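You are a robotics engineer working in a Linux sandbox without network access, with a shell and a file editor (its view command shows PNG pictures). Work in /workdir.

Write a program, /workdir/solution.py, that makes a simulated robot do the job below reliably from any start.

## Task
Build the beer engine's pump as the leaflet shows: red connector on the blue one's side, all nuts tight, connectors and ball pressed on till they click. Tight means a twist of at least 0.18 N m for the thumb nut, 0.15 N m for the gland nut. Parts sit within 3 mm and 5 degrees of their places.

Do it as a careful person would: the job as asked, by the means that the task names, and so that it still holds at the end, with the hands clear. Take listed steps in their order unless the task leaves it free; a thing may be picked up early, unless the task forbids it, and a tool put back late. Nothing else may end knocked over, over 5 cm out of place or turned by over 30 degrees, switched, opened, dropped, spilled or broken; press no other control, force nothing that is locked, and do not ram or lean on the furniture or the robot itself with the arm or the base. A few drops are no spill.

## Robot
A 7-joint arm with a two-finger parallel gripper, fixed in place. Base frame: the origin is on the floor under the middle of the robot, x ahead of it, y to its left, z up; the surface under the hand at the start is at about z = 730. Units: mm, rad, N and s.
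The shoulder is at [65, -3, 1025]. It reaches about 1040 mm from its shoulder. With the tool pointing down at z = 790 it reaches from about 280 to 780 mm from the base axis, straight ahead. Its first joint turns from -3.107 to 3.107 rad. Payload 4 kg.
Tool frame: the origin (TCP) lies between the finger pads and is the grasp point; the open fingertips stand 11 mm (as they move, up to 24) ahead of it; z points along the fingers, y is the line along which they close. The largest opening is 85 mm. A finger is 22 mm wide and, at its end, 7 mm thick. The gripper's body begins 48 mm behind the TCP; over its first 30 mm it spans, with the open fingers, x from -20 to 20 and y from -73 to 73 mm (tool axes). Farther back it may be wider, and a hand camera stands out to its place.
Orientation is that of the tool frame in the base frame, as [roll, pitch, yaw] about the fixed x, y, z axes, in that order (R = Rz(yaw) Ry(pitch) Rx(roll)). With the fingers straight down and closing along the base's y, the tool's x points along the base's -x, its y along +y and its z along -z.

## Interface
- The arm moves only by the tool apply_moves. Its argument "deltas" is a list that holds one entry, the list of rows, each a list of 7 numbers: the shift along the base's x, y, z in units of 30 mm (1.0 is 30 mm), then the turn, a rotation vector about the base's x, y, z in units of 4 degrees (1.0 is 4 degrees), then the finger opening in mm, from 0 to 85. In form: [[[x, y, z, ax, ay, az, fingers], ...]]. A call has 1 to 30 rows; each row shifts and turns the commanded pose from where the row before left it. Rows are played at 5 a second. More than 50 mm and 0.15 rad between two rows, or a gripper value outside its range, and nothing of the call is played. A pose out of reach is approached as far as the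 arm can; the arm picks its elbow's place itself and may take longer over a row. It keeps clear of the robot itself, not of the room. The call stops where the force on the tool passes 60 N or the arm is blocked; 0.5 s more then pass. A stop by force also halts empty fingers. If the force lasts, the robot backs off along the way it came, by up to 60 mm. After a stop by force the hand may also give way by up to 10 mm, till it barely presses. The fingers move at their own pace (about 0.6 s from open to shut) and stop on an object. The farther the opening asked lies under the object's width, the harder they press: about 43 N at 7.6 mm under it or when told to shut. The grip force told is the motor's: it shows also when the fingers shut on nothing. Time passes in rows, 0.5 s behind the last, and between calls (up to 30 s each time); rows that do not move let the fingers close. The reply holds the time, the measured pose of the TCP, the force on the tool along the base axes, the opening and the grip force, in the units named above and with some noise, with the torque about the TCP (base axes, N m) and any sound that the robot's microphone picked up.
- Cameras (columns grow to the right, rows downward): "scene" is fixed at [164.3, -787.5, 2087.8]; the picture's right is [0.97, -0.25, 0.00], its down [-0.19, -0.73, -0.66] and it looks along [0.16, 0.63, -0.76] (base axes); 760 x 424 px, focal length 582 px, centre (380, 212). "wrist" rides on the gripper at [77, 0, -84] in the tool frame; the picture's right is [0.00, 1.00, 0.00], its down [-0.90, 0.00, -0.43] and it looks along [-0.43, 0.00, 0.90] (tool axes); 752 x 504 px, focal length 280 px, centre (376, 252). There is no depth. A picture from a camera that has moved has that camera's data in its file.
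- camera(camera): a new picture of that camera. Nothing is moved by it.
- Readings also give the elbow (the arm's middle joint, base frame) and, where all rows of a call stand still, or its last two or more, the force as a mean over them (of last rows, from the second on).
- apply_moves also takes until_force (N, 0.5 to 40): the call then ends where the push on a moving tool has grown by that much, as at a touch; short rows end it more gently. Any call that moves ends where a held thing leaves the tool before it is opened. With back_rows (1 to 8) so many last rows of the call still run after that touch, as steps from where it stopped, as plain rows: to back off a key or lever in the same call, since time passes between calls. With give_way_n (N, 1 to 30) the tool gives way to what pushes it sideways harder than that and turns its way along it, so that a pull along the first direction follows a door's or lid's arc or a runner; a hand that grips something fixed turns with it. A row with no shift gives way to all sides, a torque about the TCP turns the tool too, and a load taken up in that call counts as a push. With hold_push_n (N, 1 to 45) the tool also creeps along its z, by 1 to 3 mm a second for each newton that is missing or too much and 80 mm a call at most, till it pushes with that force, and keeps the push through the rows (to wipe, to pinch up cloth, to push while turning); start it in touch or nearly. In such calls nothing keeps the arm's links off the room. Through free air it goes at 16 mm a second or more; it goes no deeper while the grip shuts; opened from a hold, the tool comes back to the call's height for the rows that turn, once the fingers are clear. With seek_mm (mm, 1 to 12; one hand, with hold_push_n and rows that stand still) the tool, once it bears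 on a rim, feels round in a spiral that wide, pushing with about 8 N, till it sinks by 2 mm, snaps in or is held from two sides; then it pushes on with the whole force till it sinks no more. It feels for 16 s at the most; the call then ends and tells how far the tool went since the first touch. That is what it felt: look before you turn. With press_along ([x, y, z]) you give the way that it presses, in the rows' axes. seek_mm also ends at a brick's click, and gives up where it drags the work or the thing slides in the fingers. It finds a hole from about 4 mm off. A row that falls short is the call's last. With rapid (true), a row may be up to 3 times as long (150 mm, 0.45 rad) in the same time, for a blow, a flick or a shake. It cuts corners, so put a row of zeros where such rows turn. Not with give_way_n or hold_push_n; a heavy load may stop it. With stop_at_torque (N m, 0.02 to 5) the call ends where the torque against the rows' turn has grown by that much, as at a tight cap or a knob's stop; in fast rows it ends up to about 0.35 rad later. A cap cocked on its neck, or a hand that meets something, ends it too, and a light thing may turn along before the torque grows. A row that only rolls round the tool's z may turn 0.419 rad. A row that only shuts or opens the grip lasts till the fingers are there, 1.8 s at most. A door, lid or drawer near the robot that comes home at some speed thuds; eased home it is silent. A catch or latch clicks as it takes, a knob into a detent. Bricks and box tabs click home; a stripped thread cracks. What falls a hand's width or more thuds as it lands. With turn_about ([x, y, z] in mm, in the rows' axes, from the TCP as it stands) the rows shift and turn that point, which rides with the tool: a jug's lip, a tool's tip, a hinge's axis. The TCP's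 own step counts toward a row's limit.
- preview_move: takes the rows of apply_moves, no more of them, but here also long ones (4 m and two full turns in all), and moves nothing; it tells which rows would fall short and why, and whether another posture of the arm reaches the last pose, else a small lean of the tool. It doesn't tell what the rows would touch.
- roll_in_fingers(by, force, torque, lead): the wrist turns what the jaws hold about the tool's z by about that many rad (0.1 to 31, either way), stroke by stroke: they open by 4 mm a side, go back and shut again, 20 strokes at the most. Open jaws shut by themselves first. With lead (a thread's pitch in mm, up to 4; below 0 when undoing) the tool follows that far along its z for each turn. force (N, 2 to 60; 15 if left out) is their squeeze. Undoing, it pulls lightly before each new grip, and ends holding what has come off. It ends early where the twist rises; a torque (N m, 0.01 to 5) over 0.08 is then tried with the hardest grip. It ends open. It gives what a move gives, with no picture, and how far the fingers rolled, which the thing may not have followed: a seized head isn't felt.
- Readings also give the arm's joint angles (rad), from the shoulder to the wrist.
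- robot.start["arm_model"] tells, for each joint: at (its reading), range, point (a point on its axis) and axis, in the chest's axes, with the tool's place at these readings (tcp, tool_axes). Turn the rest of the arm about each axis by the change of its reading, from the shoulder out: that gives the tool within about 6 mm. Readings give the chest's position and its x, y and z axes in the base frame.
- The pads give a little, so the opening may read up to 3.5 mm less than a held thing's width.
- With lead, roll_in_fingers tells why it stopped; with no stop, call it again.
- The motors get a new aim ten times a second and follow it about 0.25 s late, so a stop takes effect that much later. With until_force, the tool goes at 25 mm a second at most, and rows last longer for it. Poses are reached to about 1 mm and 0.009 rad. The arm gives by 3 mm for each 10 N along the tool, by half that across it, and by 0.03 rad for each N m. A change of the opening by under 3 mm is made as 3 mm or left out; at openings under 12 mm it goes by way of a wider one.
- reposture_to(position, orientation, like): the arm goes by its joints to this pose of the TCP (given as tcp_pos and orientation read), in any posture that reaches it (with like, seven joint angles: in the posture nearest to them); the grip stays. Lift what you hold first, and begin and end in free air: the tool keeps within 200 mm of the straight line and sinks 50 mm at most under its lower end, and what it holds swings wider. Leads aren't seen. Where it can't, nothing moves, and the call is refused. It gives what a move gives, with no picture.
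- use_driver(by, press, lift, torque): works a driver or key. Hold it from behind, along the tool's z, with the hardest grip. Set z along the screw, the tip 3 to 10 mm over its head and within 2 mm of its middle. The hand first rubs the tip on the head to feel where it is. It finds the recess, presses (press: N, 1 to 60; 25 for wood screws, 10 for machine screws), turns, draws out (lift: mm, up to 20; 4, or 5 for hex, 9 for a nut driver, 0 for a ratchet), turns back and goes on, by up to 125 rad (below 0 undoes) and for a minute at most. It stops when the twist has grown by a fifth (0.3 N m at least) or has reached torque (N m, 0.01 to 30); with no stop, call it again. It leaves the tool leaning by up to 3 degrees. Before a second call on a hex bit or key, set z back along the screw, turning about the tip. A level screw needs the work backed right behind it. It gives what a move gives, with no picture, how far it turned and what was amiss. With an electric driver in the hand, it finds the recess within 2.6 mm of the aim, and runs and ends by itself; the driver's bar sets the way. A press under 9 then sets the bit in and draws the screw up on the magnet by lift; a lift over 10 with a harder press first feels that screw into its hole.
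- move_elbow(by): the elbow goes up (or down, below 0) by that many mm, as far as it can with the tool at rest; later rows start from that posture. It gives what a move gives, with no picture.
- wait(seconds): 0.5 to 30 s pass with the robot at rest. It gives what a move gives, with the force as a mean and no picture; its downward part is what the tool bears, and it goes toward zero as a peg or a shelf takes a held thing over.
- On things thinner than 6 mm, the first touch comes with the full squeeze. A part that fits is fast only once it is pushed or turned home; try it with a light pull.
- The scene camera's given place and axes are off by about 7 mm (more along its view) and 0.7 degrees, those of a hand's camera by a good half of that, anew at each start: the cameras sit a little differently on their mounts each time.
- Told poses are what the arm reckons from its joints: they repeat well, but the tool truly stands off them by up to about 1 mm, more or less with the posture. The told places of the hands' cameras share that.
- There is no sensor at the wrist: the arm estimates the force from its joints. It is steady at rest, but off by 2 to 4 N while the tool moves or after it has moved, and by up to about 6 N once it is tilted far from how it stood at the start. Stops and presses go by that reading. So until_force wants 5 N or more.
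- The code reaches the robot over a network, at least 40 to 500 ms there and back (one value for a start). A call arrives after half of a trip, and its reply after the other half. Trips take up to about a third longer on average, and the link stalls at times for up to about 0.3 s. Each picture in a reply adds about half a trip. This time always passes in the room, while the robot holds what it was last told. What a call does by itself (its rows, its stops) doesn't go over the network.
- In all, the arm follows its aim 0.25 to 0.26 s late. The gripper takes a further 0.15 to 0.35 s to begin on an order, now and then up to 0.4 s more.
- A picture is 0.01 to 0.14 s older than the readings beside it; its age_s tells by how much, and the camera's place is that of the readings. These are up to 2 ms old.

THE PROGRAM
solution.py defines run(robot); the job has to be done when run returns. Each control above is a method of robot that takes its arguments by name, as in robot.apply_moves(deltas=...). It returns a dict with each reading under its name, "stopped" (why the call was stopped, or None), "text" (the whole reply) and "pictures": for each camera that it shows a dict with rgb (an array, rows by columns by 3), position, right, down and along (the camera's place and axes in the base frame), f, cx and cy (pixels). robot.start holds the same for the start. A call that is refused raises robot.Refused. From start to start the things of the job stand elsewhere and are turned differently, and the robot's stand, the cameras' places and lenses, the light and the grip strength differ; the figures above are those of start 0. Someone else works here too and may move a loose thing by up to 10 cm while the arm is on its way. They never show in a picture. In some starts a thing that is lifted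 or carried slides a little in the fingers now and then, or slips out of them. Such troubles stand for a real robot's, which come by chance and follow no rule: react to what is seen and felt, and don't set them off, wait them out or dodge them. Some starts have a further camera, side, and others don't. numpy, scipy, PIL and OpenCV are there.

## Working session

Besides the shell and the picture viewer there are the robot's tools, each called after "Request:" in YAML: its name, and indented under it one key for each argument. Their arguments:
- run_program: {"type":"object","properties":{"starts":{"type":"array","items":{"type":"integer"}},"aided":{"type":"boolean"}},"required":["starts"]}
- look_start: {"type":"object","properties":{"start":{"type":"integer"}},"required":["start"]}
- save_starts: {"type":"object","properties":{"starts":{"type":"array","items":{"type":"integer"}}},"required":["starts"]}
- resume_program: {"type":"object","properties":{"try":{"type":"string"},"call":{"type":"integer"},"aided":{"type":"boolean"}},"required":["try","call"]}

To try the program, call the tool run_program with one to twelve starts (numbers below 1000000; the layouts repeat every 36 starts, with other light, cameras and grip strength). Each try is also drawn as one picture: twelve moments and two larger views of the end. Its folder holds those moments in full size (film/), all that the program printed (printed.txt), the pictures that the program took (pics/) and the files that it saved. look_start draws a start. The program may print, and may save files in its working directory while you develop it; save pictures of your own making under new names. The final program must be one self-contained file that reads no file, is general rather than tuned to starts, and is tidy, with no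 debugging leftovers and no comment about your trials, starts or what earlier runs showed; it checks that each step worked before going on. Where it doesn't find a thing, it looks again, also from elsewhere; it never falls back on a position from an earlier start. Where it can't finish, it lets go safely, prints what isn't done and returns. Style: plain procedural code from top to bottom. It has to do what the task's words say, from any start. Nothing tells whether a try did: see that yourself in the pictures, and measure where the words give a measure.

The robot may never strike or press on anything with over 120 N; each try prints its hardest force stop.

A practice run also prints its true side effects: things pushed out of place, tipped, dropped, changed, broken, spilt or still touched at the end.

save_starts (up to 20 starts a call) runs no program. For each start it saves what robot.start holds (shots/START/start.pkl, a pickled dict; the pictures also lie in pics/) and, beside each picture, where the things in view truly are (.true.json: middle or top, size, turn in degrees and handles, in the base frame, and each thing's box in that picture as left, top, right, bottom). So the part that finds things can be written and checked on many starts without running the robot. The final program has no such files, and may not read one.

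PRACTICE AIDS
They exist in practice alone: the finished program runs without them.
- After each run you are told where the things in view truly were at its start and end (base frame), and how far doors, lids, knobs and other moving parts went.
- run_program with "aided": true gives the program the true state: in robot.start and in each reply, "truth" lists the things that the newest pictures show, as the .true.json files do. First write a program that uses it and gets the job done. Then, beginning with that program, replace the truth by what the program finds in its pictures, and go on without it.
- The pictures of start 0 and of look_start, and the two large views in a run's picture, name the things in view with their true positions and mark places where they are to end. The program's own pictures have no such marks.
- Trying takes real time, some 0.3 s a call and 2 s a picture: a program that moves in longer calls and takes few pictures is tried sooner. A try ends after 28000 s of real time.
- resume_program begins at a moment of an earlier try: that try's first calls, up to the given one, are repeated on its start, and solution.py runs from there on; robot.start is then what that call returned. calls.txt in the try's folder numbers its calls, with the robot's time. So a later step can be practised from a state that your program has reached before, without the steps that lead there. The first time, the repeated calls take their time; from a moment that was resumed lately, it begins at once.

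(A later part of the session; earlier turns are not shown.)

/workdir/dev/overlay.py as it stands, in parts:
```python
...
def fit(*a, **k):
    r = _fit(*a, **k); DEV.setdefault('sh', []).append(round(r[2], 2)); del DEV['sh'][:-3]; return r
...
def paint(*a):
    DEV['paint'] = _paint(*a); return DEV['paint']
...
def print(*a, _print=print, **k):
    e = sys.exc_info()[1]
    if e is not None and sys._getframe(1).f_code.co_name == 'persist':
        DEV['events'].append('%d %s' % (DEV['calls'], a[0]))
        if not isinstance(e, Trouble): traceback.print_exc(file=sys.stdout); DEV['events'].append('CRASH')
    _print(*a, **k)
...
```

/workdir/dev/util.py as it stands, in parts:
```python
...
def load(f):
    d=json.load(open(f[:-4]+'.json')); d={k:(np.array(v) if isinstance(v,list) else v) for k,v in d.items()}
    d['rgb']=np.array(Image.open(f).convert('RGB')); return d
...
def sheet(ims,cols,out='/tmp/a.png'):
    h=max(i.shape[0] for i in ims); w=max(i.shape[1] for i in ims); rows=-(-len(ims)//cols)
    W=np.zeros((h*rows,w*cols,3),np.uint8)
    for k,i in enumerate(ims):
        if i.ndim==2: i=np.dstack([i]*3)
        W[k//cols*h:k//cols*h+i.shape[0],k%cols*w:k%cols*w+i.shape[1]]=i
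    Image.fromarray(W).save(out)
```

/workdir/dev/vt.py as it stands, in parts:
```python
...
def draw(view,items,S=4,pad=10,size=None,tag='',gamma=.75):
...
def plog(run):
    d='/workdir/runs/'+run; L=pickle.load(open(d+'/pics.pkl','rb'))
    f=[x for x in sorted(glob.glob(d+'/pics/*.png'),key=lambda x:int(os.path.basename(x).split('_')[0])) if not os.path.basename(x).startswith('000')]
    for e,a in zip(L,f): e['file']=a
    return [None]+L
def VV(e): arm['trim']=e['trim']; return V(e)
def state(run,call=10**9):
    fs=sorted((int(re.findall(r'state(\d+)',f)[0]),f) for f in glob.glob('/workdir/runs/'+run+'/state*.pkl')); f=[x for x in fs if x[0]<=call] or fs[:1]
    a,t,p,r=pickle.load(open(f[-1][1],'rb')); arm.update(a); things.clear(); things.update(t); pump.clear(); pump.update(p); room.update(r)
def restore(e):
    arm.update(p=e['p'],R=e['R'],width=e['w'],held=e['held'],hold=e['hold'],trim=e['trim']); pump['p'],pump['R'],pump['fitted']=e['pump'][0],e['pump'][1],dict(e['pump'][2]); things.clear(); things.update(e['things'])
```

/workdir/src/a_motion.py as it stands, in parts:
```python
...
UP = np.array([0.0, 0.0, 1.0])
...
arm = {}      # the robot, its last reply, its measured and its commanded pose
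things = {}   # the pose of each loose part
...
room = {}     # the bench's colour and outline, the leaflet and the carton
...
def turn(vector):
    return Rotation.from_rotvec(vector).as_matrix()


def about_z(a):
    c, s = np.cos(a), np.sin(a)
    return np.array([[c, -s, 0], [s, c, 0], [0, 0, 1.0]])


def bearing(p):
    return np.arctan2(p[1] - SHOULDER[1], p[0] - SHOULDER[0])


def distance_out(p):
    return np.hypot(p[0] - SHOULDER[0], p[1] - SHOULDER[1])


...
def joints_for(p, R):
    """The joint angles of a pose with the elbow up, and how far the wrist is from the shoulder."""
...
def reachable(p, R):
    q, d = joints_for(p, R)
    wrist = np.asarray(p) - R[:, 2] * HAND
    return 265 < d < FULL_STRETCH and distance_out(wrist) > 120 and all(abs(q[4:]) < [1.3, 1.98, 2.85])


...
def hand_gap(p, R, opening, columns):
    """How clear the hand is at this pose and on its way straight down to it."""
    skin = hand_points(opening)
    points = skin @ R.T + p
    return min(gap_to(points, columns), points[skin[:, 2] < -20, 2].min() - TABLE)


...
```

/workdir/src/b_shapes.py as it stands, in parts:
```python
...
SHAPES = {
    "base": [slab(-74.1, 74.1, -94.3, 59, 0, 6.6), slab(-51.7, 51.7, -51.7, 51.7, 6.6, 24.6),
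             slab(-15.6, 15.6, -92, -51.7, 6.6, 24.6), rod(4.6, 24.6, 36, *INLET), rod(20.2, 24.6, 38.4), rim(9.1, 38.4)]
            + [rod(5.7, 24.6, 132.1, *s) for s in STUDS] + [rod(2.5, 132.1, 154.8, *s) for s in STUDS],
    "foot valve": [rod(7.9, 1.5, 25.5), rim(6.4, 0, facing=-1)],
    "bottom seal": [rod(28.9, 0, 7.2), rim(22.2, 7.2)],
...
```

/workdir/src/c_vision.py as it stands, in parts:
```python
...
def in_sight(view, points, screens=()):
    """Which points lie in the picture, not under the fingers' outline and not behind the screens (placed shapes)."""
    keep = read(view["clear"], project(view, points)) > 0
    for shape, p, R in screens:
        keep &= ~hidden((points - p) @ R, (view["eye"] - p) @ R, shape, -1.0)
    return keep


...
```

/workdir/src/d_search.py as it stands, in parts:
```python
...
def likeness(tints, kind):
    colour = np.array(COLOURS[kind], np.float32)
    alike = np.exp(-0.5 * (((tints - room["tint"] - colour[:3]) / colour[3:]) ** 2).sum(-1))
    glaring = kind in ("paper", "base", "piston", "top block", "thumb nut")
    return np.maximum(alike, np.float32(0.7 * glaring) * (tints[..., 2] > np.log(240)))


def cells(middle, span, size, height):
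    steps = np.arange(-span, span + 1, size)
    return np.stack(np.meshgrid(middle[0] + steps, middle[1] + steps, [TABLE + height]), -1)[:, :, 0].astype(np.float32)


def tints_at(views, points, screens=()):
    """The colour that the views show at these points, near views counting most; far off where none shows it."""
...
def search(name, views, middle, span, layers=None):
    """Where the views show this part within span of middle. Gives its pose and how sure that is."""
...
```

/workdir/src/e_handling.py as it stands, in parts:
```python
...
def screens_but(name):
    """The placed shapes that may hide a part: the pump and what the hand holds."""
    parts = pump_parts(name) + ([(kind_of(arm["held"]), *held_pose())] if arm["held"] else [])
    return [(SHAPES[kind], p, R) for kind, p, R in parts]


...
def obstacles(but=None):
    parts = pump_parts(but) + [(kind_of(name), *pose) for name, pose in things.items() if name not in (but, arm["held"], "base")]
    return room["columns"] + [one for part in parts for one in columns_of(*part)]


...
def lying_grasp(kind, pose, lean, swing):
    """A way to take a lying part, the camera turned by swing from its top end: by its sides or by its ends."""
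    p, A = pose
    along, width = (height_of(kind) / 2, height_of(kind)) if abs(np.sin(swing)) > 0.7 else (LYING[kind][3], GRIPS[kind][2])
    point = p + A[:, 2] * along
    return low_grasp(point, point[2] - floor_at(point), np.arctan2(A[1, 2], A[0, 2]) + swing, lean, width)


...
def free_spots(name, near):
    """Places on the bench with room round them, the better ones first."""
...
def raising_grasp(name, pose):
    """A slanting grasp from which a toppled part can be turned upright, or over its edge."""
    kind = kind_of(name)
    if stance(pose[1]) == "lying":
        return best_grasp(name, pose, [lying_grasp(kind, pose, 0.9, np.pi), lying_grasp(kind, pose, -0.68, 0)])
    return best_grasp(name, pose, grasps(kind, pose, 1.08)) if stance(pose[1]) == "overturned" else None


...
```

```bash
cd /workdir; grep -n "== raise barrel" -A140 runs/028_start910/out.txt | cut -c1-190 | grep -v "^.*travel  *part\|check_hold" | head -120
```

```text
183:== raise barrel
184-  141 235s find/look_round/look_from/travel   ('tcp', array([380.7, 262.8, 968.3])) F [ 1.1 -1.3  0.4] w 84.8 0.1 q [ 1.41 -0.66  1.32 -1.11] [1.55 0.65] 
185-  142 237s find/look_round/look_from/travel move_elbow  ('tcp', array([381. , 263. , 968.5])) F [ 0.8 -0.8 -0.2] w 84.8 0.0 q [ 0.63 -0.23  1.12 -1.56] [1.15 0.36] 
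186-  143 pic 44 find/look_round/look_from/look
187-  144 240s find/look_round/look_from/travel   ('tcp', array([380.3, 261.2, 968.4])) F [-0.1 -0.3  1. ] w 84.8 0.1 q [ 0.35 -0.13  1.09 -0.46] [0.94 0.33] 
188-  145 pic 45 find/look_round/look_from/look
189-  146 243s find/look_round/look_from/travel   ('tcp', array([381.4, 259.3, 968.3])) F [ 0.5 -0.8  1. ] w 84.8 0.1 q [ 0.12 -0.04  1.09  0.65] [0.77 0.32] 
190-  147 pic 46 find/look_round/look_from/look
191-  148 245s find/look_round/look_from/travel   ('tcp', array([383. , 260.3, 967.9])) F [ 0.  -0.8  1.7] w 84.8 0.1 q [-0.15  0.06  1.09  1.76] [0.56 0.34] 
192-  149 pic 47 find/look_round/look_from/look
193-    > search barrel [473.16 288.43 754.96] [-0.96 -0.29  0.  ] 0.36
194-  150 253s find/look_round/look_from/travel   ('tcp', array([403.7, 289.3, 858.4])) F [-0.4 -1.1  2.4] w 84.8 0.1 q [ 0.56 -0.4   0.87 -0.89] [1.07 0.59] 
195-  151 pic 48 find/look_round/look_from/look
196-  152 255s find/look_round/look_from/travel   ('tcp', array([404.5, 258.7, 857.7])) F [-0.4  0.1  1.1] w 84.8 0.0 q [ 0.23 -0.16  0.79  0.16] [0.81 0.52] 
197-  153 pic 49 find/look_round/look_from/look
198-  154 258s find/look_round/look_from/travel   ('tcp', array([434.4, 248.6, 858.2])) F [ 0.5 -0.5  1.1] w 84.8 0.1 q [-0.09  0.06  0.82  1.21] [0.52 0.56] 
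199-  155 pic 50 find/look_round/look_from/look
200-    > search barrel [383.09 259.16 754.96] [0.95 0.33 0.  ] 0.49
201-  156 263s stand_up/take_anyhow/take/look_from/travel   ('tcp', array([410.7, 269.1, 889.7])) F [ 0.7 -1.4  0.9] w 68.9 0.1 q [ 0.32 -0.19  0.9  -0.12] [0.87 0.49] 
202-  157 pic 51 stand_up/take_anyhow/take/look_from/look
203-    > confirm barrel True [472.13 291.74 754.96] [-0.94 -0.35  0.  ] 0.54
204-  158 265s stand_up/take_anyhow/take/travel   ('tcp', array([409.7, 268.9, 815.2])) F [ 0.8 -0.3  1.5] w 68.9 0.0 q [ 0.26 -0.24  0.7  -0.07] [0.83 0.62] 
205-  159 266s stand_up/take_anyhow/take/travel   ('tcp', array([410.1, 269.2, 812.9])) F [0.4 0.1 1.7] w 68.9 0.1 q [ 0.26 -0.24  0.69 -0.07] [0.83 0.62] 
206-  160 pic 52 stand_up/take_anyhow/take/look
207-    > confirm barrel True [472.23 291.74 754.96] [-0.94 -0.35  0.  ] 0.59
208-    > confirm barrel True [472.21 291.73 754.96] [-0.94 -0.35  0.  ] 0.56
209-  161 268s stand_up/take_anyhow/take  until_force=12 ('tcp', array([409.8, 269. , 766.8])) F [ 0.1 -1.   2.6] w 68.9 0.0 q [ 0.25 -0.3   0.58 -0.02] [0.82 0.72] 
210-  162 269s stand_up/take_anyhow/take/settle   ('tcp', array([411.3, 269.8, 767. ])) F [-0.7 -1.5  1.8] w 68.9 0.0 q [ 0.25 -0.3   0.58 -0.02] [0.82 0.72] 
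211-  163 270s stand_up/take_anyhow/take/settle   ('tcp', array([410.7, 268.6, 767.1])) F [-0.1 -1.1  1.3] w 68.9 0.0 q [ 0.24 -0.3   0.58 -0.02] [0.82 0.72] 
212-  164 270s stand_up/take_anyhow/take/settle   ('tcp', array([412.1, 269.4, 767.1])) F [-0.3 -1.1  0.4] w 68.9 0.2 q [ 0.25 -0.3   0.58 -0.03] [0.82 0.72] 
213-  165 271s stand_up/take_anyhow/take   ('tcp', array([411.9, 269.1, 764.2])) F [-0.1 -0.5  1.9] w 68.9 0.2 q [ 0.24 -0.3   0.58 -0.02] [0.81 0.73] 
214-  166 273s stand_up/take_anyhow/take/set_grip   ('tcp', array([411.7, 269. , 764.2])) F [-0.2 -0.6  2.2] w 50.4 36.4 q [ 0.24 -0.3   0.57 -0.02] [0.82 0.73] 
215-  167 274s stand_up/take_anyhow/take/pause wait  ('tcp', array([411.8, 269.1, 764.2])) F [-0.1 -0.6  2.1] w 50.4 36.3 q [ 0.24 -0.3   0.57 -0.02] [0.82 0.73] 
216-  168 275s stand_up/take_anyhow/take   ('part', array([ 82.79, 322.76,  52.63])) F [ 0.3 -0.2 -0.5] w 50.4 37.0 q [ 0.27 -0.28  0.64 -0.04] [0.83 0.67] 
217-  169 pic 53 stand_up/take_anyhow/take/look
219-  170 278s stand_up/set_down/travel   ('part', array([ 86.11, 315.12,  46.03])) F [-0.1 -0.2 -0.3] w 50.4 36.6 q [ 0.2  -0.22  0.61  0.13] [0.74 0.68] 
220-  171 279s stand_up/set_down  until_force=8 ('part', array([ 86.3 , 315.34,  30.66])) F [ 0.1 -1.4  1.5] w 50.4 36.3 q [ 0.19 -0.23  0.57  0.14] [0.73 0.71] 
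221-  172 281s stand_up/set_down  until_force=6 ('part', array([ 86.94, 315.65,  24.73])) F [ 1.  -1.2  3.4] w 50.4 36.6 q [ 0.19 -0.23  0.56  0.14] [0.73 0.72] 
222-  173 282s stand_up/set_down/let_go/set_grip   ('tcp', array([422.3, 252.7, 763.9])) F [ 1.1 -1.1  2.1] w 69.3 0.1 q [ 0.19 -0.23  0.56  0.14] [0.73 0.72] 
223-  174 283s stand_up/set_down/let_go/rise   ('tcp', array([422.1, 252.4, 804.2])) F [ 0.4 -1.1  0. ] w 69.3 0.1 q [ 0.21 -0.2   0.66  0.12] [0.75 0.64] 
224-  175 285s stand_up/take_anyhow/take/look_from/travel   ('tcp', array([422. , 253.2, 889.8])) F [ 1.3 -1.8  0.2] w 69.3 0.0 q [ 0.24 -0.14  0.9   0.07] [0.78 0.49] 
225-  176 pic 54 stand_up/take_anyhow/take/look_from/look
226-    > confirm barrel True [479.33 283.3  755.  ] [-0.86 -0.51  0.  ] 0.57
227-  177 286s stand_up/take_anyhow/take/travel   ('tcp', array([422.5, 250.5, 814.3])) F [-0.1  0.4  1.7] w 69.3 0.1 q [ 0.23 -0.2   0.69  0.12] [0.76 0.62] 
228-  178 287s stand_up/take_anyhow/take/travel   ('tcp', array([422.5, 250.3, 813.7])) F [0.1 0.1 1.1] w 69.3 0.1 q [ 0.22 -0.21  0.69  0.12] [0.76 0.62] 
229-  179 pic 55 stand_up/take_anyhow/take/look
230-    > confirm barrel True [479.55 283.51 755.  ] [-0.86 -0.51  0.  ] 0.6
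231-    > confirm barrel True [479.49 283.47 755.  ] [-0.86 -0.51  0.  ] 0.58
232-  180 289s stand_up/take_anyhow/take  until_force=12 ('tcp', array([422.2, 250.6, 766.7])) F [ 0.4 -0.8  2.6] w 69.3 0.1 q [ 0.19 -0.23  0.56  0.14] [0.73 0.71] 
233-  181 290s stand_up/take_anyhow/take/settle   ('tcp', array([423.2, 250.2, 767.3])) F [-0.3 -0.8  1.8] w 69.3 0.1 q [ 0.19 -0.23  0.56  0.15] [0.73 0.71] 
234-  182 291s stand_up/take_anyhow/take   ('tcp', array([423.3, 250.3, 763.8])) F [-0.4 -1.5  1.8] w 69.3 0.0 q [ 0.19 -0.23  0.56  0.15] [0.73 0.72] 
235-  183 293s stand_up/take_anyhow/take/set_grip   ('tcp', array([423.1, 250.1, 764.6])) F [-0.4 -0.8  1.4] w 50.4 36.6 q [ 0.19 -0.23  0.56  0.15] [0.73 0.72] 
236-  184 294s stand_up/take_anyhow/take/pause wait  ('tcp', array([423.1, 250.1, 764.6])) F [-0.5 -1.   1.4] w 50.4 36.4 q [ 0.19 -0.23  0.56  0.15] [0.73 0.72] 
237-  185 295s stand_up/take_anyhow/take   ('part', array([ 87.32, 312.75,  53.33])) F [ 0.1 -1.4 -0.2] w 50.4 36.6 q [ 0.2  -0.21  0.63  0.13] [0.74 0.66] 
238-  186 pic 56 stand_up/take_anyhow/take/look
240-  187 298s stand_up/set_down/travel   ('part', array([ 86.33, 315.42,  45.23])) F [ 0.2 -0.6 -0.4] w 50.4 36.7 q [ 0.2  -0.21  0.61  0.13] [0.74 0.68] 
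241-  188 299s stand_up/set_down  until_force=8 ('part', array([ 86.92, 315.1 ,  29.93])) F [ 0.  -1.2  2.2] w 50.4 37.1 q [ 0.18 -0.22  0.57  0.13] [0.73 0.71] 
242-  189 300s stand_up/set_down  until_force=6 ('part', array([ 86.99, 315.19,  24.83])) F [ 0.4 -1.4  2.5] w 50.4 36.5 q [ 0.18 -0.23  0.56  0.14] [0.73 0.72] 
243-  190 302s stand_up/set_down/let_go/set_grip   ('tcp', array([422.3, 252.3, 764.5])) F [ 0.9 -1.4  1.5] w 68.5 0.0 q [ 0.18 -0.23  0.56  0.14] [0.73 0.72] 
244-  191 303s stand_up/set_down/let_go/rise   ('tcp', array([421.9, 251.9, 804.1])) F [0.7 0.1 0.2] w 68.5 0.2 q [ 0.2  -0.2   0.66  0.11] [0.74 0.64] 
245-  192 304s stand_up/take_anyhow/take/look_from/travel   ('tcp', array([422. , 252.9, 889.6])) F [ 0.3 -0.7  0.1] w 68.5 0.0 q [ 0.26 -0.16  0.9   0.08] [0.79 0.49] 
246-  193 pic 57 stand_up/take_anyhow/take/look_from/look
247-    > confirm barrel True [477.82 286.3  755.  ] [-0.86 -0.51  0.  ] 0.38
248-  194 306s stand_up/take_anyhow/take/travel   ('tcp', array([420.6, 252.9, 814.9])) F [ 0.8 -1.3  2.7] w 68.5 0.1 q [ 0.22 -0.2   0.69  0.11] [0.76 0.62] 
249-  195 306s stand_up/take_anyhow/take/travel   ('tcp', array([420.5, 253. , 812.9])) F [ 0.6 -1.5  2.3] w 68.5 0.0 q [ 0.22 -0.2   0.68  0.11] [0.76 0.62] 
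250-  196 pic 58 stand_up/take_anyhow/take/look
251-    > confirm barrel True [477.14 287.21 755.  ] [-0.85 -0.53  0.  ] 0.38
252-    > confirm barrel True [477.01 287.49 755.  ] [-0.84 -0.54  0.  ] 0.38
253-  197 309s stand_up/take_anyhow/take  until_force=12 ('tcp', array([421.1, 252.8, 767.3])) F [-0.7  0.   2.2] w 68.5 0.0 q [ 0.17 -0.21  0.57  0.15] [0.73 0.71] 
254-  198 310s stand_up/take_anyhow/take/settle   ('tcp', array([421.6, 252.5, 767.3])) F [-1.3  0.2  2.2] w 68.5 0.4 q [ 0.17 -0.21  0.57  0.16] [0.72 0.71] 
255-  199 310s stand_up/take_anyhow/take/settle   ('tcp', array([421.5, 252.5, 767.2])) F [-1.2  0.2  2. ] w 68.5 0.4 q [ 0.17 -0.21  0.57  0.16] [0.72 0.71] 
256-  200 311s stand_up/take_anyhow/take/settle   ('tcp', array([422.6, 253.2, 765.8])) F [-1.5 -0.1  2.1] w 68.5 0.0 q [ 0.18 -0.21  0.57  0.15] [0.73 0.72] 
257-  201 312s stand_up/take_anyhow/take   ('tcp', array([422.7, 253. , 763.4])) F [-0.9 -0.2  2.2] w 68.5 0.1 q [ 0.17 -0.22  0.56  0.15] [0.72 0.72] 
258-  202 314s stand_up/take_anyhow/take/set_grip   ('tcp', array([422.6, 253.1, 763.4])) F [-0.7 -0.3  2.5] w 50.0 37.2 q [ 0.17 -0.22  0.56  0.15] [0.72 0.72] 
259-  203 315s stand_up/take_anyhow/take/pause wait  ('tcp', array([422.6, 253.1, 763.4])) F [-0.9 -0.1  2.4] w 50.0 35.7 q [ 0.17 -0.22  0.56  0.15] [0.72 0.72] 
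260-  204 316s stand_up/take_anyhow/take   ('part', array([ 86.32, 317.28,  53.3 ])) F [ 0.5 -1.2 -0.9] w 50.0 36.3 q [ 0.19 -0.2   0.63  0.14] [0.73 0.67] 
261-  205 pic 59 stand_up/take_anyhow/take/look
263-  206 319s stand_up/set_down/travel   ('part', array([ 86.35, 316.81,  45.53])) F [ 1.  -1.4 -0.8] w 50.0 36.4 q [ 0.2  -0.23  0.61  0.17] [0.74 0.68] 
264-  207 320s stand_up/set_down  until_force=8 ('part', array([ 86.42, 317.  ,  30.43])) F [ 1.8 -1.2  1.8] w 50.0 36.5 q [ 0.19 -0.23  0.57  0.18] [0.73 0.71] 
265-  208 322s stand_up/set_down  until_force=6 ('part', array([ 86.83, 316.96,  25.33])) F [ 1.9 -1.1  3.8] w 50.0 36.5 q [ 0.19 -0.24  0.56  0.18] [0.73 0.72] 
266-  209 323s stand_up/set_down/let_go/set_grip   ('tcp', array([422.7, 252.1, 762.4])) F [ 1.8 -1.6  2. ] w 68.9 0.1 q [ 0.19 -0.24  0.56  0.18] [0.73 0.72] 
267-  210 324s stand_up/set_down/let_go/rise   ('tcp', array([422.9, 252.4, 802.7])) F [ 0.5 -0.4  0.1] w 68.9 0.0 q [ 0.21 -0.21  0.66  0.15] [0.75 0.64] 
268-  211 326s stand_up/take_anyhow/take/look_from/travel   ('tcp', array([422.7, 252.5, 889.5])) F [ 0.1 -0.5  0.8] w 68.9 0.0 q [ 0.24 -0.15  0.9   0.1 ] [0.78 0.49] 
269-  212 pic 60 stand_up/take_anyhow/take/look_from/look
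270-    > confirm barrel True [478.22 288.39 755.  ] [-0.84 -0.54  0.  ] 0.54
271-  213 327s stand_up/take_anyhow/take/travel   ('tcp', array([422.1, 253.5, 814.7])) F [ 1.2 -0.6  1.8] w 68.9 0.1 q [ 0.2  -0.18  0.69  0.13] [0.75 0.62] 
272-  214 328s stand_up/take_anyhow/take/travel   ('tcp', array([422. , 253.6, 812.9])) F [ 0.8 -1.2  1.3] w 68.9 0.1 q [ 0.2  -0.18  0.69  0.13] [0.75 0.62] 
273-  215 pic 61 stand_up/take_anyhow/take/look
274-    > confirm barrel True [478.27 288.71 755.  ] [-0.84 -0.54  0.  ] 0.6
275-    > confirm barrel True [478.26 288.64 755.  ] [-0.84 -0.54  0.  ] 0.57
276-  216 331s stand_up/take_anyhow/take  until_force=12 ('tcp', array([422. , 253.7, 766.5])) F [ 0.6 -0.2  2.1] w 68.9 0.0 q [ 0.19 -0.23  0.57  0.17] [0.74 0.72] 
277-  217 332s stand_up/take_anyhow/take/settle   ('tcp', array([423.3, 254.1, 766.7])) F [0.  0.1 1.5] w 68.9 0.1 q [ 0.19 -0.23  0.57  0.17] [0.74 0.72] 
278-  218 332s stand_up/take_anyhow/take   ('tcp', array([423.5, 253.7, 763.6])) F [-0.1  0.   3.2] w 68.9 0.1 q [ 0.19 -0.23  0.56  0.18] [0.73 0.72] 
279-  219 334s stand_up/take_anyhow/take/set_grip   ('tcp', array([423.6, 253.7, 763.8])) F [-0.2  0.1  3.3] w 50.0 37.2 q [ 0.19 -0.23  0.56  0.18] [0.73 0.72] 
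280-  220 335s stand_up/take_anyhow/take/pause wait  ('tcp', array([423.6, 253.7, 763.8])) F [-0.1  0.   3.3] w 50.0 37.2 q [ 0.19 -0.23  0.56  0.18] [0.73 0.72] 
281-  221 337s stand_up/take_anyhow/take   ('part', array([ 87.6 , 318.17,  53.7 ])) F [-0.1 -0.5 -0.8] w 50.0 36.6 q [ 0.21 -0.21  0.64  0.16] [0.75 0.67] 
282-  222 pic 62 stand_up/take_anyhow/take/look
284-  223 339s stand_up/set_down/travel   ('part', array([ 85.73, 316.3 ,  45.4 ])) F [-0.5 -0.1 -0.5] w 50.0 37.1 q [ 0.2  -0.22  0.61  0.16] [0.74 0.68] 
285-  224 340s stand_up/set_down  until_force=8 ('part', array([ 86.5 , 316.99,  30.2 ])) F [ 0.  -0.5  2.8] w 50.0 36.6 q [ 0.18 -0.22  0.57  0.17] [0.73 0.71] 
286-  225 342s stand_up/set_down  until_force=6 ('part', array([ 86.59, 316.95,  25.  ])) F [-0.5 -0.1  4.9] w 50.0 36.6 q [ 0.18 -0.23  0.56  0.17] [0.73 0.72] 
287-  226 343s stand_up/set_down/let_go/set_grip   ('tcp', array([422.8, 251.4, 762.5])) F [-0.1  0.2  3.2] w 68.9 0.2 q [ 0.18 -0.23  0.56  0.17] [0.73 0.72] 
288-  227 344s stand_up/set_down/let_go/rise   ('tcp', array([422.4, 251.1, 803.1])) F [-0.5 -0.3  0. ] w 68.9 0.1 q [ 0.2  -0.2   0.65  0.15] [0.74 0.64] 
289-  228 346s stand_up/take_anyhow/take/look_from/travel   ('tcp', array([422.3, 251.7, 888.8])) F [ 0.  -1.4 -0.6] w 68.9 0.0 q [ 0.24 -0.14  0.89  0.1 ] [0.77 0.49] 
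290-  229 pic 63 stand_up/take_anyhow/take/look_from/look
291-    > confirm barrel True [476.11 287.81 755.  ] [-0.84 -0.54  0.  ] 0.58
292-  230 347s stand_up/take_anyhow/take/travel   ('tcp', array([420.7, 252.8, 813.9])) F [-0.2 -0.1  2.5] w 68.9 0.1 q [ 0.22 -0.2   0.69  0.14] [0.76 0.62] 
293-  231 348s stand_up/take_anyhow/take/travel   ('tcp', array([420.3, 253. , 813.4])) F [ 0.3 -0.3  2.2] w 68.9 0.0 q [ 0.22 -0.2   0.68  0.14] [0.76 0.62] 
294-  232 pic 64 stand_up/take_anyhow/take/look
295-    > confirm barrel True [476.62 288.02 755.  ] [-0.84 -0.54  0.  ] 0.58
296-    > confirm barrel True [476.47 287.94 755.  ] [-0.84 -0.54  0.  ] 0.56
297-  233 350s stand_up/take_anyhow/take  until_force=12 ('tcp', array([420.2, 252.7, 766.7])) F [ 0.2 -0.5  2.7] w 68.9 0.1 q [ 0.18 -0.23  0.56  0.17] [0.73 0.71] 
298-  234 351s stand_up/take_anyhow/take/settle   ('tcp', array([421.4, 253.2, 766.5])) F [ 0.  -0.8  2. ] w 68.9 0.0 q [ 0.18 -0.23  0.56  0.17] [0.73 0.71] 
299-  235 352s stand_up/take_anyhow/take   ('tcp', array([421.5, 253.2, 763.8])) F [ 0.3 -0.8  1.9] w 68.9 0.0 q [ 0.18 -0.23  0.56  0.17] [0.73 0.72] 
300-  236 354s stand_up/take_anyhow/take/set_grip   ('tcp', array([421.3, 253.1, 763.3])) F [ 0.3 -0.8  2.2] w 50.0 36.4 q [ 0.18 -0.23  0.56  0.17] [0.73 0.72] 
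301-  237 355s stand_up/take_anyhow/take/pause wait  ('tcp', array([421.3, 253.1, 763.3])) F [ 0.2 -0.8  2.1] w 50.0 37.3 q [ 0.18 -0.23  0.56  0.17] [0.73 0.72] 
302-  238 356s stand_up/take_anyhow/take   ('part', array([ 85.77, 318.37,  53.77])) F [ 1.1 -0.6 -1. ] w 50.0 36.7 q [ 0.2  -0.21  0.63  0.15] [0.74 0.66] 
303-  239 pic 65 stand_up/take_anyhow/take/look
305-  240 359s stand_up/set_down/travel   ('part', array([ 86.25, 316.44,  44.87])) F [0.4 0.5 0. ] w 50.0 37.1 q [ 0.19 -0.21  0.61  0.16] [0.73 0.68] 
306-  241 360s stand_up/set_down  until_force=8 ('part', array([ 86.64, 316.62,  29.37])) F [ 0.9 -0.5  2.5] w 50.0 36.7 q [ 0.18 -0.22  0.57  0.16] [0.73 0.71] 
307-  242 361s stand_up/set_down  until_force=6 ('part', array([ 87.1 , 316.68,  25.1 ])) F [0.1 0.2 5.4] w 50.0 36.6 q [ 0.17 -0.22  0.56  0.17] [0.72 0.72] 
```

```bash
cd /workdir; grep -n "search\|==\|Trouble" runs/028_start915/out.txt | cut -c1-190 | head -70; echo; grep -n "search\|==\|Trouble" runs/028_start901/out.txt | cut -c1-190 | sed -n 18,45p
```

```text
23:    > search base [493.02  46.34 730.  ] [0. 0. 1.] 0.68
38:    > search foot valve [369.8 248.4 730. ] [0. 0. 1.] 0.86
39:    > search bottom seal [375.04 390.23 730.  ] [0. 0. 1.] 0.91
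40:    > search piston [515.75 382.1  730.  ] [0. 0. 1.] 0.81
41:    > search flap valve [458.1  287.38 730.  ] [0. 0. 1.] 0.82
42:    > search top seal [795.99 313.98 730.  ] [0. 0. 1.] 0.87
43:    > search top block [ 624.74 -230.23  730.  ] [0. 0. 1.] 0.87
44:    > search thumb nut 1 [410.61 220.72 730.  ] [0. 0. 1.] 0.93
45:    > search thumb nut 2 [409.21 -92.81 730.  ] [0. 0. 1.] 0.92
46:    > search thumb nut 3 [ 567.17 -432.53  730.  ] [0. 0. 1.] 0.84
47:    > search thumb nut 4 [ 676.61 -399.39  730.  ] [0. 0. 1.] 0.86
48:    > search gland seal [ 456.52 -245.42  730.  ] [0. 0. 1.] 0.93
49:    > search gland nut [ 509.63 -507.8   730.  ] [0. 0. 1.] 0.41
50:    > search blue connector [ 446.25 -159.9   739.29] [0.73 0.68 0.  ] 0.88
51:    > search red connector [ 509.66 -329.66  739.29] [ 0.96 -0.28  0.  ] 0.81
52:    > search barrel [596.75 354.28 730.  ] [0. 0. 1.] 0.63
53:    > search ball [ 393.87 -478.53  737.61] [-0.25  0.96  0.12] 0.8
78:    > search gland nut [ 510.84 -506.29  730.  ] [0. 0. 1.] 0.31
81:== thumb nut 4
114:    > search thumb nut 4 [631.86 -92.4  742.49] [0.18 0.98 0.  ] 0.86
121:    > search thumb nut 4 [631.83 -92.57 742.49] [0.19 0.98 0.  ] 0.76
122:== raise thumb nut 4
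131:    > search thumb nut 4 [631.89 -92.41 742.49] [0.18 0.98 0.  ] 0.86
138:    > search thumb nut 4 [631.98 -92.52 742.49] [0.18 0.98 0.  ] 0.79
170:    > search thumb nut 4 [630.83 -84.28 730.  ] [0. 0. 1.] 0.91
177:    > search thumb nut 4 [630.99 -84.47 730.  ] [0. 0. 1.] 0.82
178:== flap valve
206:== raise flap valve
216:    > search flap valve [373.67 511.72 740.6 ] [ 0.  0. -1.] 0.95
223:    > search flap valve [373.65 511.58 740.6 ] [ 0.  0. -1.] 0.86
258:    > search flap valve [388.83 512.17 730.  ] [0. 0. 1.] 0.91
265:    > search flap valve [388.7  511.85 730.  ] [0. 0. 1.] 0.84
266:== gland nut
291:    > search gland nut [290.86 253.65 730.  ] [0. 0. 1.] 0.49
298:    > search gland nut [429.72 122.75 730.  ] [0. 0. 1.] 0.2
307:    raise Trouble("it is not to be found")
308:<run_path>.Trouble: it is not to be found

56:== piston
81:== raise piston
91:    > search piston [679.09  59.34 753.89] [ 0.06 -0.99 -0.13] 0.35
98:    > search piston [678.65  59.29 753.89] [ 0.09 -0.99 -0.13] 0.28
107:    > search piston [364.94 337.96 778.49] [ 0.69  0.72 -0.13] 0.3
114:    > search piston [333.45 258.02 754.6 ] [0. 0. 1.] 0.36
137:    > search piston [270.97 307.03 736.6 ] [0. 0. 1.] 0.37
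145:    > search piston [315.44 260.42 754.6 ] [0. 0. 1.] 0.34
151:    raise Trouble("it is not to be found")
152:<run_path>.Trouble: it is not to be found
154:== top block
179:== raise top block
188:    > search top block [650.06 239.47 763.9 ] [ 0.  0. -1.] 0.88
195:    > search top block [713.54 219.27 763.9 ] [ 0.  0. -1.] 0.53
228:    > search top block [643.22 261.81 730.  ] [0. 0. 1.] 0.89
235:    > search top block [642.6  261.57 730.  ] [0. 0. 1.] 0.82
236:== thumb nut 2
269:    > search thumb nut 2 [630.02 -98.82 742.49] [ 0.19 -0.98  0.  ] 0.83
276:    > search thumb nut 2 [629.96 -98.59 742.49] [ 0.17 -0.99  0.  ] 0.69
298:== raise thumb nut 2
308:    > search thumb nut 2 [ 630.04 -104.43  730.  ] [0. 0. 1.] 0.85
315:    > search thumb nut 2 [ 629.31 -104.31  744.8 ] [ 0.  0. -1.] 0.68
347:    > search thumb nut 2 [ 641.74 -108.47  742.49] [-0.5   0.87  0.  ] 0.8
354:    > search thumb nut 2 [ 641.97 -108.17  742.49] [-0.51  0.86  0.  ] 0.69
408:    > search thumb nut 2 [ 631.29 -103.38  730.  ] [0. 0. 1.] 0.89
415:    > search thumb nut 2 [ 630.86 -103.3   730.  ] [0. 0. 1.] 0.72
```

```bash
cd /workdir/dev; cat > t35.py <<'E'
from vt import *
run='028_start910'; L=plog(run); state(run,0); e=L[54]; restore(e); arm['held']=None
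pose=things['barrel']; print(pose)
for lean,sw in ((0.9,np.pi),(-0.68,0),(0.8,np.pi)):
    p,R,o,w=lying_grasp('barrel',pose,lean,sw); print(p,joints_for(p,R),joints_for(p+UP*65,R),reachable(p,R),reachable(p+UP*65,R),hand_gap(p,R,o,obstacles('barrel')),hand_gap(p,R,o,[]))
print(len(free_spots('barrel',pose[0])))
for spot in free_spots('barrel',pose[0])[:10]:
    A=pose[1]
    for B in [about_z(bearing(spot) + np.pi + off - np.arctan2(A[1, 2], A[0, 2])) @ A for off in (0, 0.3, -0.3)]:
        q=spot-B[:,2]*47+UP*25; print(spot,distance_out(spot),raising_grasp('barrel',(q,B)) is not None)
E
python3 t35.py; grep -n "== barrel" -A32 ../runs/028_start910/out.txt | cut -c1-200 | tail -12
```

```text
(array([479.36, 285.44, 755.  ]), array([[-0.  ,  0.51, -0.86],
       [-0.  , -0.86, -0.51],
       [-1.  ,  0.  ,  0.  ]]))
[420.05 250.5  764.48] (array([ 0.7 ,  1.1 ,  0.  ,  2.64, -0.13, -1.49, -0.09]), np.float64(209.04209586604458)) (array([ 0.7 ,  0.8 ,  0.  ,  2.68, -0.14, -1.23, -0.06]), np.float64(197.73619903501145)) False False 32.05151177784455 32.05151177784455
[421.9  251.59 765.1 ] (array([ 0.67,  0.81,  0.  ,  2.52, -0.11, -0.86,  3.11]), np.float64(247.85977501378858)) (array([ 0.67,  0.55,  0.  ,  2.5 , -0.15, -0.59, -3.12]), np.float64(251.3764507686198)) False False 36.1266986319913 36.1266986319913
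[420.87 250.99 764.82] (array([ 0.68,  0.95,  0.  ,  2.6 , -0.12, -1.2 , -0.06]), np.float64(223.26039969180277)) (array([ 0.68,  0.66,  0.  ,  2.61, -0.14, -0.92, -0.02]), np.float64(219.7987411211502)) False False 35.306221969553235 35.306221969553235
41
[438.52 261.38 730.  ] 460.0 False
[438.52 261.38 730.  ] 460.0 False
[438.52 261.38 730.  ] 460.0 False
[426.8  277.59 730.  ] 460.00000000000006 False
[426.8  277.59 730.  ] 460.00000000000006 False
[426.8  277.59 730.  ] 460.00000000000006 False
[449.52 244.68 730.  ] 460.00000000000006 False
[449.52 244.68 730.  ] 460.00000000000006 False
[449.52 244.68 730.  ] 460.00000000000006 False
[418.57 255.   730.  ] 440.0 False
[418.57 255.   730.  ] 440.0 False
[418.57 255.   730.  ] 440.0 False
[429.79 238.45 730.  ] 440.0 False
[429.79 238.45 730.  ] 440.0 False
[429.79 238.45 730.  ] 440.0 False
[406.61 271.03 730.  ] 440.0 False
[406.61 271.03 730.  ] 440.0 False
[406.61 271.03 730.  ] 440.0 False
[440.24 221.4  730.  ] 440.0 False
[440.24 221.4  730.  ] 440.0 False
[440.24 221.4  730.  ] 440.0 False
[409.99 232.17 730.  ] 420.0 False
[409.99 232.17 730.  ] 420.0 False
[409.99 232.17 730.  ] 420.0 False
[398.54 248.57 730.  ] 420.0 False
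[398.54 248.57 730.  ] 420.0 False
[398.54 248.57 730.  ] 420.0 False
[386.33 264.4  730.  ] 420.0 False
[386.33 264.4  730.  ] 420.0 False
[386.33 264.4  730.  ] 420.0 False
181-  139 230s set_down/let_go/set_grip   ('tcp', array([462.4, 290.3, 768.7])) F [-0.3 -2.  -0.3] w 69.9 0.0 q [ 0.68 -0.65  1.85  0.1 ] [0.76 1.31] 
182-  140 231s set_down/let_go/rise   ('tcp', array([462.2, 290.7, 808.3])) F [ 0.1 -3.1 -0.8] w 69.9 0.1 q [ 0.68 -0.62  1.91  0.09] [0.76 1.25] 
183-== raise barrel
184-  141 235s find/look_round/look_from/travel   ('tcp', array([380.7, 262.8, 968.3])) F [ 1.1 -1.3  0.4] w 84.8 0.1 q [ 1.41 -0.66  1.32 -1.11] [1.55 0.65] 
185-  142 237s find/look_round/look_from/travel move_elbow  ('tcp', array([381. , 263. , 968.5])) F [ 0.8 -0.8 -0.2] w 84.8 0.0 q [ 0.63 -0.23  1.12 -1.56] [1.15 0.36] 
186-  143 pic 44 find/look_round/look_from/look
187-  144 240s find/look_round/look_from/travel   ('tcp', array([380.3, 261.2, 968.4])) F [-0.1 -0.3  1. ] w 84.8 0.1 q [ 0.35 -0.13  1.09 -0.46] [0.94 0.33] 
188-  145 pic 45 find/look_round/look_from/look
189-  146 243s find/look_round/look_from/travel   ('tcp', array([381.4, 259.3, 968.3])) F [ 0.5 -0.8  1. ] w 84.8 0.1 q [ 0.12 -0.04  1.09  0.65] [0.77 0.32] 
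190-  147 pic 46 find/look_round/look_from/look
191-  148 245s find/look_round/look_from/travel   ('tcp', array([383. , 260.3, 967.9])) F [ 0.  -0.8  1.7] w 84.8 0.1 q [-0.15  0.06  1.09  1.76] [0.56 0.34] 
192-  149 pic 47 find/look_round/look_from/look
```

```bash
cd /workdir/dev; cat > t36.py <<'E'
from vt import *
run='028_start915'; L=plog(run); state(run,0); ims=[]
pose=(np.array([510,-518,730.]),np.eye(3))
for i,e in enumerate(L[1:34],1):
    restore(e) if e['pump'][0] is not None else None
    e['trim']=L[30]['trim']; v=VV(e)
    t=[t['centre'] for t in e['truth'] or [] if t['name']=='gland nut']
    if in_sight(v,pose[0][None]+UP*10).all():
        r=fit(SHAPES['gland nut'],*pose,[v],[4,4,0,0,0,0]); print(i,t,np.linalg.norm(v['eye']-pose[0]).round(),r[0],r[2],paint([v],'gland nut',*pose))
        ims.append(draw(v,[(SHAPES['gland nut'],*pose)],size=240,pad=34,tag=str(i)))
print(room['outline']); print(room['columns'])
sheet(ims,5)
E
python3 t36.py
```

```text
1 [[510.0, -518.0, 741.0]] 538.0 [ 509.55 -517.44  730.  ] 0.8954461050657573 0.58248806
2 [[510.0, -518.0, 741.0]] 666.0 [ 510.39 -518.34  730.  ] 0.9107657959142392 0.5649267
10 [[510.0, -518.0, 741.0]] 505.0 [ 509.39 -517.71  730.  ] 0.8556959996839953 0.55513036
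17 [[510.0, -518.0, 741.0]] 689.0 [ 509.84 -514.92  730.  ] 0.906440367376114 0.47248656
22 [[510.0, -518.0, 741.0]] 562.0 [ 509.37 -518.83  730.  ] 0.8984961169545129 0.41596138
23 [[510.0, -518.0, 741.0]] 420.0 [ 509.48 -517.96  730.  ] 0.8701606890136244 0.6187364
24 [[510.0, -518.0, 741.0]] 341.0 [ 509.76 -517.38  730.  ] 0.8253578627940886 0.82375705
26 [[510.0, -518.0, 741.0]] 473.0 [ 509.78 -517.3   730.  ] 0.828512234588439 0.4673719
30 [[510.0, -518.0, 741.0]] 289.0 [ 509.72 -517.65  730.  ] 0.7377945903223454 0.5549531
[[1015.  590.]
 [1010.  595.]
 [ 305.  595.]
 [ 300.   45.]
 [ 300. -580.]
 [ 305. -595.]
 [ 840. -595.]
 [1015.  265.]]
[[np.float64(834.0215996212637), np.float64(-71.04568853557629), 760.0, 0, 103, 222, np.float64(0.14000000000000068)], [np.float64(848.8748395644533), np.float64(-68.95254181591272), 790.0, 0, 103, 222, np.float64(0.14000000000000068)], [np.float64(863.7280795076429), np.float64(-66.85939509624917), 820.0, 0, 103, 222, np.float64(0.14000000000000068)], [np.float64(878.5813194508323), np.float64(-64.76624837658561), 850.0, 0, 103, 222, np.float64(0.14000000000000068)], [np.float64(893.4345593940219), np.float64(-62.67310165692206), 880.0, 0, 103, 222, np.float64(0.14000000000000068)], [np.float64(908.2877993372115), np.float64(-60.57995493725849), 910.0, 0, 103, 222, np.float64(0.14000000000000068)], [np.float64(923.1410392804011), np.float64(-58.48680821759494), 940.0, 0, 103, 222, np.float64(0.14000000000000068)], [np.float64(937.9942792235906), np.float64(-56.39366149793138), 970.0, 0, 103, 222, np.float64(0.14000000000000068)], [np.float64(952.8475191667801), np.float64(-54.300514778267825), 1000.0, 0, 103, 222, np.float64(0.14000000000000068)]]
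```

```bash
cd /workdir/dev; cat > t37.py <<'E'
from vt import *
run='028_start915'; L=plog(run); state(run,0); 
views=[]
for e in L[1:18]:
    e['trim']=L[30]['trim']; views.append(VV(e))
arm['held']=None
_r=refit
def refit(n,p,R,v,s=False):
    r=_r(n,p,R,v,s); print('   refit',p,'->',r[0],round(r[2],2),len(v)); return r
things.pop('ball');things.pop('barrel')
print(search('gland nut',views,[520,200],700))
grid=cells([510,-518],80,2.5,20); T=tints_at(views,grid,screens_but('x'))
ims=[cv2.resize((np.dstack([likeness(T,'gland nut'),likeness(T,'bench'),0*T[...,0]])*255).astype(np.uint8),None,fx=5,fy=5,interpolation=0)]
pose=(np.array([510,-518,730.]),np.eye(3))
for i in (0,1,9,16): ims.append(draw(views[i],[(SHAPES['gland nut'],*pose)],size=320,pad=34,tag=str(i)))
sheet(ims,5)
E
python3 t37.py
```

```text
(array([ 509.63, -507.8 ,  730.  ]), array([[1., 0., 0.],
       [0., 1., 0.],
       [0., 0., 1.]]), np.float32(0.40886194))
```

View /tmp/a.png

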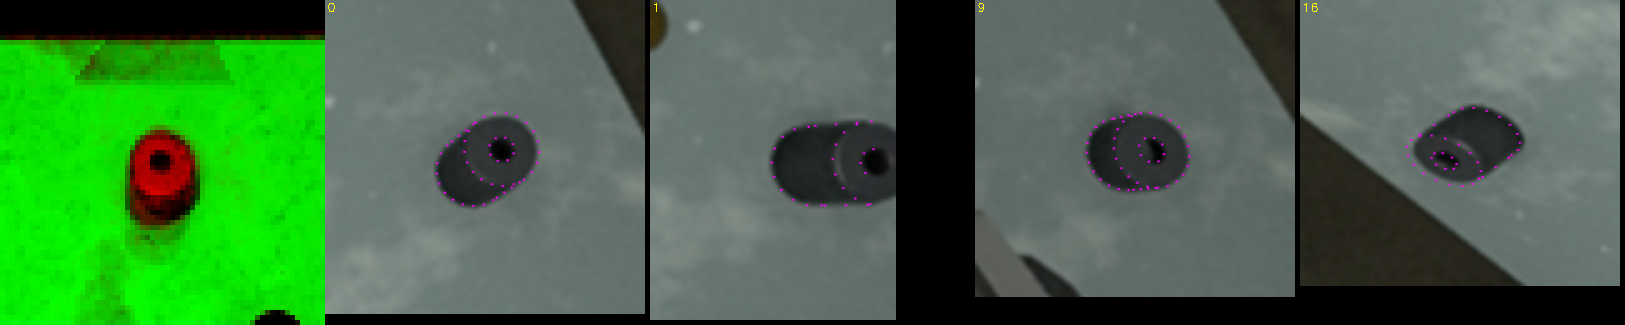

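```bash
cd /workdir/dev; cat > t37.py <<'E'
import vt
from vt import *
run='028_start915'; L=plog(run); state(run,0); 
views=[]
for e in L[1:18]:
    e['trim']=L[30]['trim']; views.append(VV(e))
arm['held']=None
_r=refit
def refit(n,p,R,v,s=False):
    r=_r(n,p,R,v,s); print('   refit',p,'->',r[0],round(r[2],2),len(v)); return r
vt.refit=refit
_a=agreement
def agreement(v,shape,p,R,shifts,o=()):
    r=_a(v,shape,p,R,shifts,o); print('  agr',p,shifts[r.argmax()],r.max()); return r
vt.agreement=agreement
things.pop('ball');things.pop('barrel')
print(search('gland nut',views,[520,200],700))
E
python3 t37.py
```

```text
  agr [ 390. -450.  730.] [-2.  0.  0.] 0.30662932480742183
   refit [ 388. -450.  730.] -> [ 387.56 -447.9   730.  ] 0.17 3
  agr [ 382.5 -465.   730. ] [8. 6. 0.] 0.2039506279698549
   refit [ 390.5 -459.   730. ] -> [ 389.93 -458.91  730.  ] 0.17 3
  agr [ 507.5 -500.   730. ] [ 4. -8.  0.] 0.3523615262302664
   refit [ 511.5 -508.   730. ] -> [ 509.63 -507.8   730.  ] 0.41 4
  agr [ 402.5 -460.   730. ] [-10.  -4.   0.] 0.21462417602241426
   refit [ 392.5 -464.   730. ] -> [ 393.27 -465.76  730.  ] 0.19 3
  agr [312.5  22.5 730. ] [-6. -4.  0.] 0.057174755579186144
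   refit [306.5  18.5 730. ] -> [307.    18.81 730.  ] 0.2 4
  agr [300.  40. 730.] [-4. -2.  0.] 0.09929778370794187
   refit [296.  38. 730.] -> [296.02  38.13 730.  ] 0.29 4
(array([ 509.63, -507.8 ,  730.  ]), array([[1., 0., 0.],
       [0., 1., 0.],
       [0., 0., 1.]]), np.float32(0.40886194))
```

```bash
cd /workdir; python3 - <<'E'
import glob,json,pickle,numpy as np
P=[]
for f in glob.glob('runs/*/pics.pkl'):
    try: L=pickle.load(open(f,'rb'))
    except Exception: continue
    for e in L[:20]:
        for t in e['truth'] or []: P.append((t['name'],*t['centre'][:2]))
for f in glob.glob('shots/*/pics/*.true.json'):
    d=json.load(open(f)); 
    for t in (d if isinstance(d,list) else d.get('things',[])):
        c=t.get('centre') or t.get('middle')
        if c: P.append((t['name'],*c[:2]))
for n in sorted({p[0] for p in P}):
    a=np.array([p[1:] for p in P if p[0]==n]); print(n,len(a),a.min(0),a.max(0), np.arctan2(a[:,1],a[:,0]-60).min().round(2),np.arctan2(a[:,1],a[:,0]-60).max().round(2))
for f in sorted(glob.glob('runs/02[68]*/state*.pkl'))[::9]:
    r=pickle.load(open(f,'rb'))[3]; print(f,r['outline'].min(0),r['outline'].max(0))
E
```

```text
bottom seal 1032 [ 37. 119.] [675. 764.] 0.39 1.61
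flap valve 1006 [ 0. 25.] [758. 857.] 0.07 1.68
foot valve 1029 [ -10. -153.] [624. 822.] -0.33 1.68
gland nut 1039 [ 201. -518.] [813. 466.] -0.86 1.21
gland seal 992 [ 166. -450.] [827. 538.] -0.82 1.34
inlet connector 1042 [ 294. -436.] [789. 424.] -0.92 0.97
leaflet 5 [671. 520.] [748. 549.] 0.67 0.71
outlet connector 123 [ 421. -401.] [850. 481.] -0.8 0.76
piston 1042 [ 18. -56.] [663. 853.] -0.11 1.63
pump barrel 1042 [52. 30.] [640. 761.] 0.05 1.58
pump base 1042 [ 343. -122.] [652. 540.] -0.23 1.08
rod ball 1030 [ 306. -464.] [857. 385.] -0.95 0.81
thumb nut 4151 [ 164. -462.] [861. 686.] -0.89 1.3
top block 1042 [ 386. -359.] [816. 591.] -0.76 0.98
top seal 1042 [ 29. 145.] [797. 731.] 0.38 1.62
runs/026_start184/state102.pkl [ -60. -270.] [1160. 1000.]
runs/026_start185/state203.pkl [-165. -165.] [1070. 1000.]
runs/026_start185/state460.pkl [-165. -165.] [1070. 1000.]
runs/026_start187/state149.pkl [ 255. -600.] [965. 595.]
runs/026_start187/state438.pkl [ 255. -600.] [965. 595.]
runs/026_start190/state123.pkl [ 250. -600.] [965. 545.]
runs/026_start190/state447.pkl [ 250. -600.] [965. 545.]
runs/026_start191/state68.pkl [-130. -200.] [1095. 1000.]
runs/026_start192/state37.pkl [-200. -165.] [ 980. 1000.]
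runs/026_start194/state301.pkl [ -90. -235.] [1130. 1000.]
runs/026_start194/state640.pkl [ -90. -235.] [1130. 1000.]
runs/026_start195/state256.pkl [ 305. -600.] [1015.  595.]
runs/026_start195/state579.pkl [ 305. -600.] [1015.  595.]
runs/026_start199/state479.pkl [-200. -200.] [1020. 1000.]
runs/026_start199/state818.pkl [-200. -200.] [1020. 1000.]
runs/026_start214/state187.pkl [-130. -270.] [1090. 1000.]
runs/026_start214/state433.pkl [-130. -270.] [1090. 1000.]
runs/028_start184/state1334.pkl [ -60. -270.] [1160. 1000.]
runs/028_start184/state200.pkl [ -60. -270.] [1160. 1000.]
runs/028_start187/state172.pkl [ 255. -600.] [965. 595.]
runs/028_start187/state401.pkl [ 255. -600.] [965. 595.]
runs/028_start191/state168.pkl [-130. -200.] [1095. 1000.]
runs/028_start191/state484.pkl [-130. -200.] [1095. 1000.]
runs/028_start192/state225.pkl [-200. -165.] [ 980. 1000.]
runs/028_start192/state506.pkl [-200. -165.] [ 980. 1000.]
runs/028_start199/state129.pkl [-200. -200.] [1025. 1000.]
runs/028_start199/state492.pkl [-200. -200.] [1025. 1000.]
runs/028_start207/state190.pkl [-200. -200.] [1030. 1000.]
runs/028_start207/state497.pkl [-200. -200.] [1030. 1000.]
runs/028_start915/state0.pkl [ 300. -595.] [1015.  595.]
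```

```bash
cd /workdir/dev; cat > t38.py <<'E'
from vt import *
run='028_start901'; L=plog(run); state(run,0); ims=[]
for i in range(19,30):
    e=L[i]; print(i,e['tag'],[(t['centre'],t['tilt'],t['yaw']) for t in e['truth'] if t['name']=='piston'])
pose=(np.array([679.09,59.34,753.89]),None)
R=about_z(np.arctan2(-.99,.06))@turn([0,1.7,0])
for i in range(21,28):
    e=L[i]; restore(e); v=VV(e); print(i,fit(SHAPES['piston'],pose[0],R,[v],[4,4,0,0,0,.1])[2],paint([v],'piston',pose[0],R))
    ims.append(draw(v,[(SHAPES['piston'],pose[0],R)],size=380,pad=24,tag=str(i)))
sheet(ims,4)
E
python3 t38.py
```

```text
19 topple piston:take_standing/take/look [([91.0, 616.0, 810.0], 0, 85.0)]
20 topple piston:take_standing/take/look [([91.0, 616.0, 837.0], 0, 85.0)]
21 raise piston:find/look_round/look_from/look [([680.0, -20.0, 744.0], 97, 129.0)]
22 raise piston:find/look_round/look_from/look [([680.0, -20.0, 744.0], 97, 129.0)]
23 raise piston:find/look_round/look_from/look [([680.0, -20.0, 744.0], 97, 129.0)]
24 raise piston:find/look_round/look_from/look [([680.0, -20.0, 744.0], 97, 129.0)]
25 raise piston:find/look_round/look_from/look [([680.0, -20.0, 744.0], 97, 129.0)]
26 raise piston:find/look_round/look_from/look [([680.0, -20.0, 744.0], 97, 129.0)]
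27 raise piston:find/look_round/look_from/look [([680.0, -20.0, 744.0], 97, 129.0)]
28 raise piston:find/look_round/look_from/look [([680.0, -20.0, 744.0], 97, 129.0)]
29 raise piston:find/look_round/look_from/look [([680.0, -20.0, 744.0], 97, 129.0)]
21 0.5446297779002582 0.2716438
22 0.596395254070465 0.18106298
23 0.5783086612590627 0.15849815
24 0.5982020766307753 0.225584
25 0.5840608480280197 0.2695864
26 0.5755210814761959 0.02899589
27 0.6130595339188262 0.24772984
```

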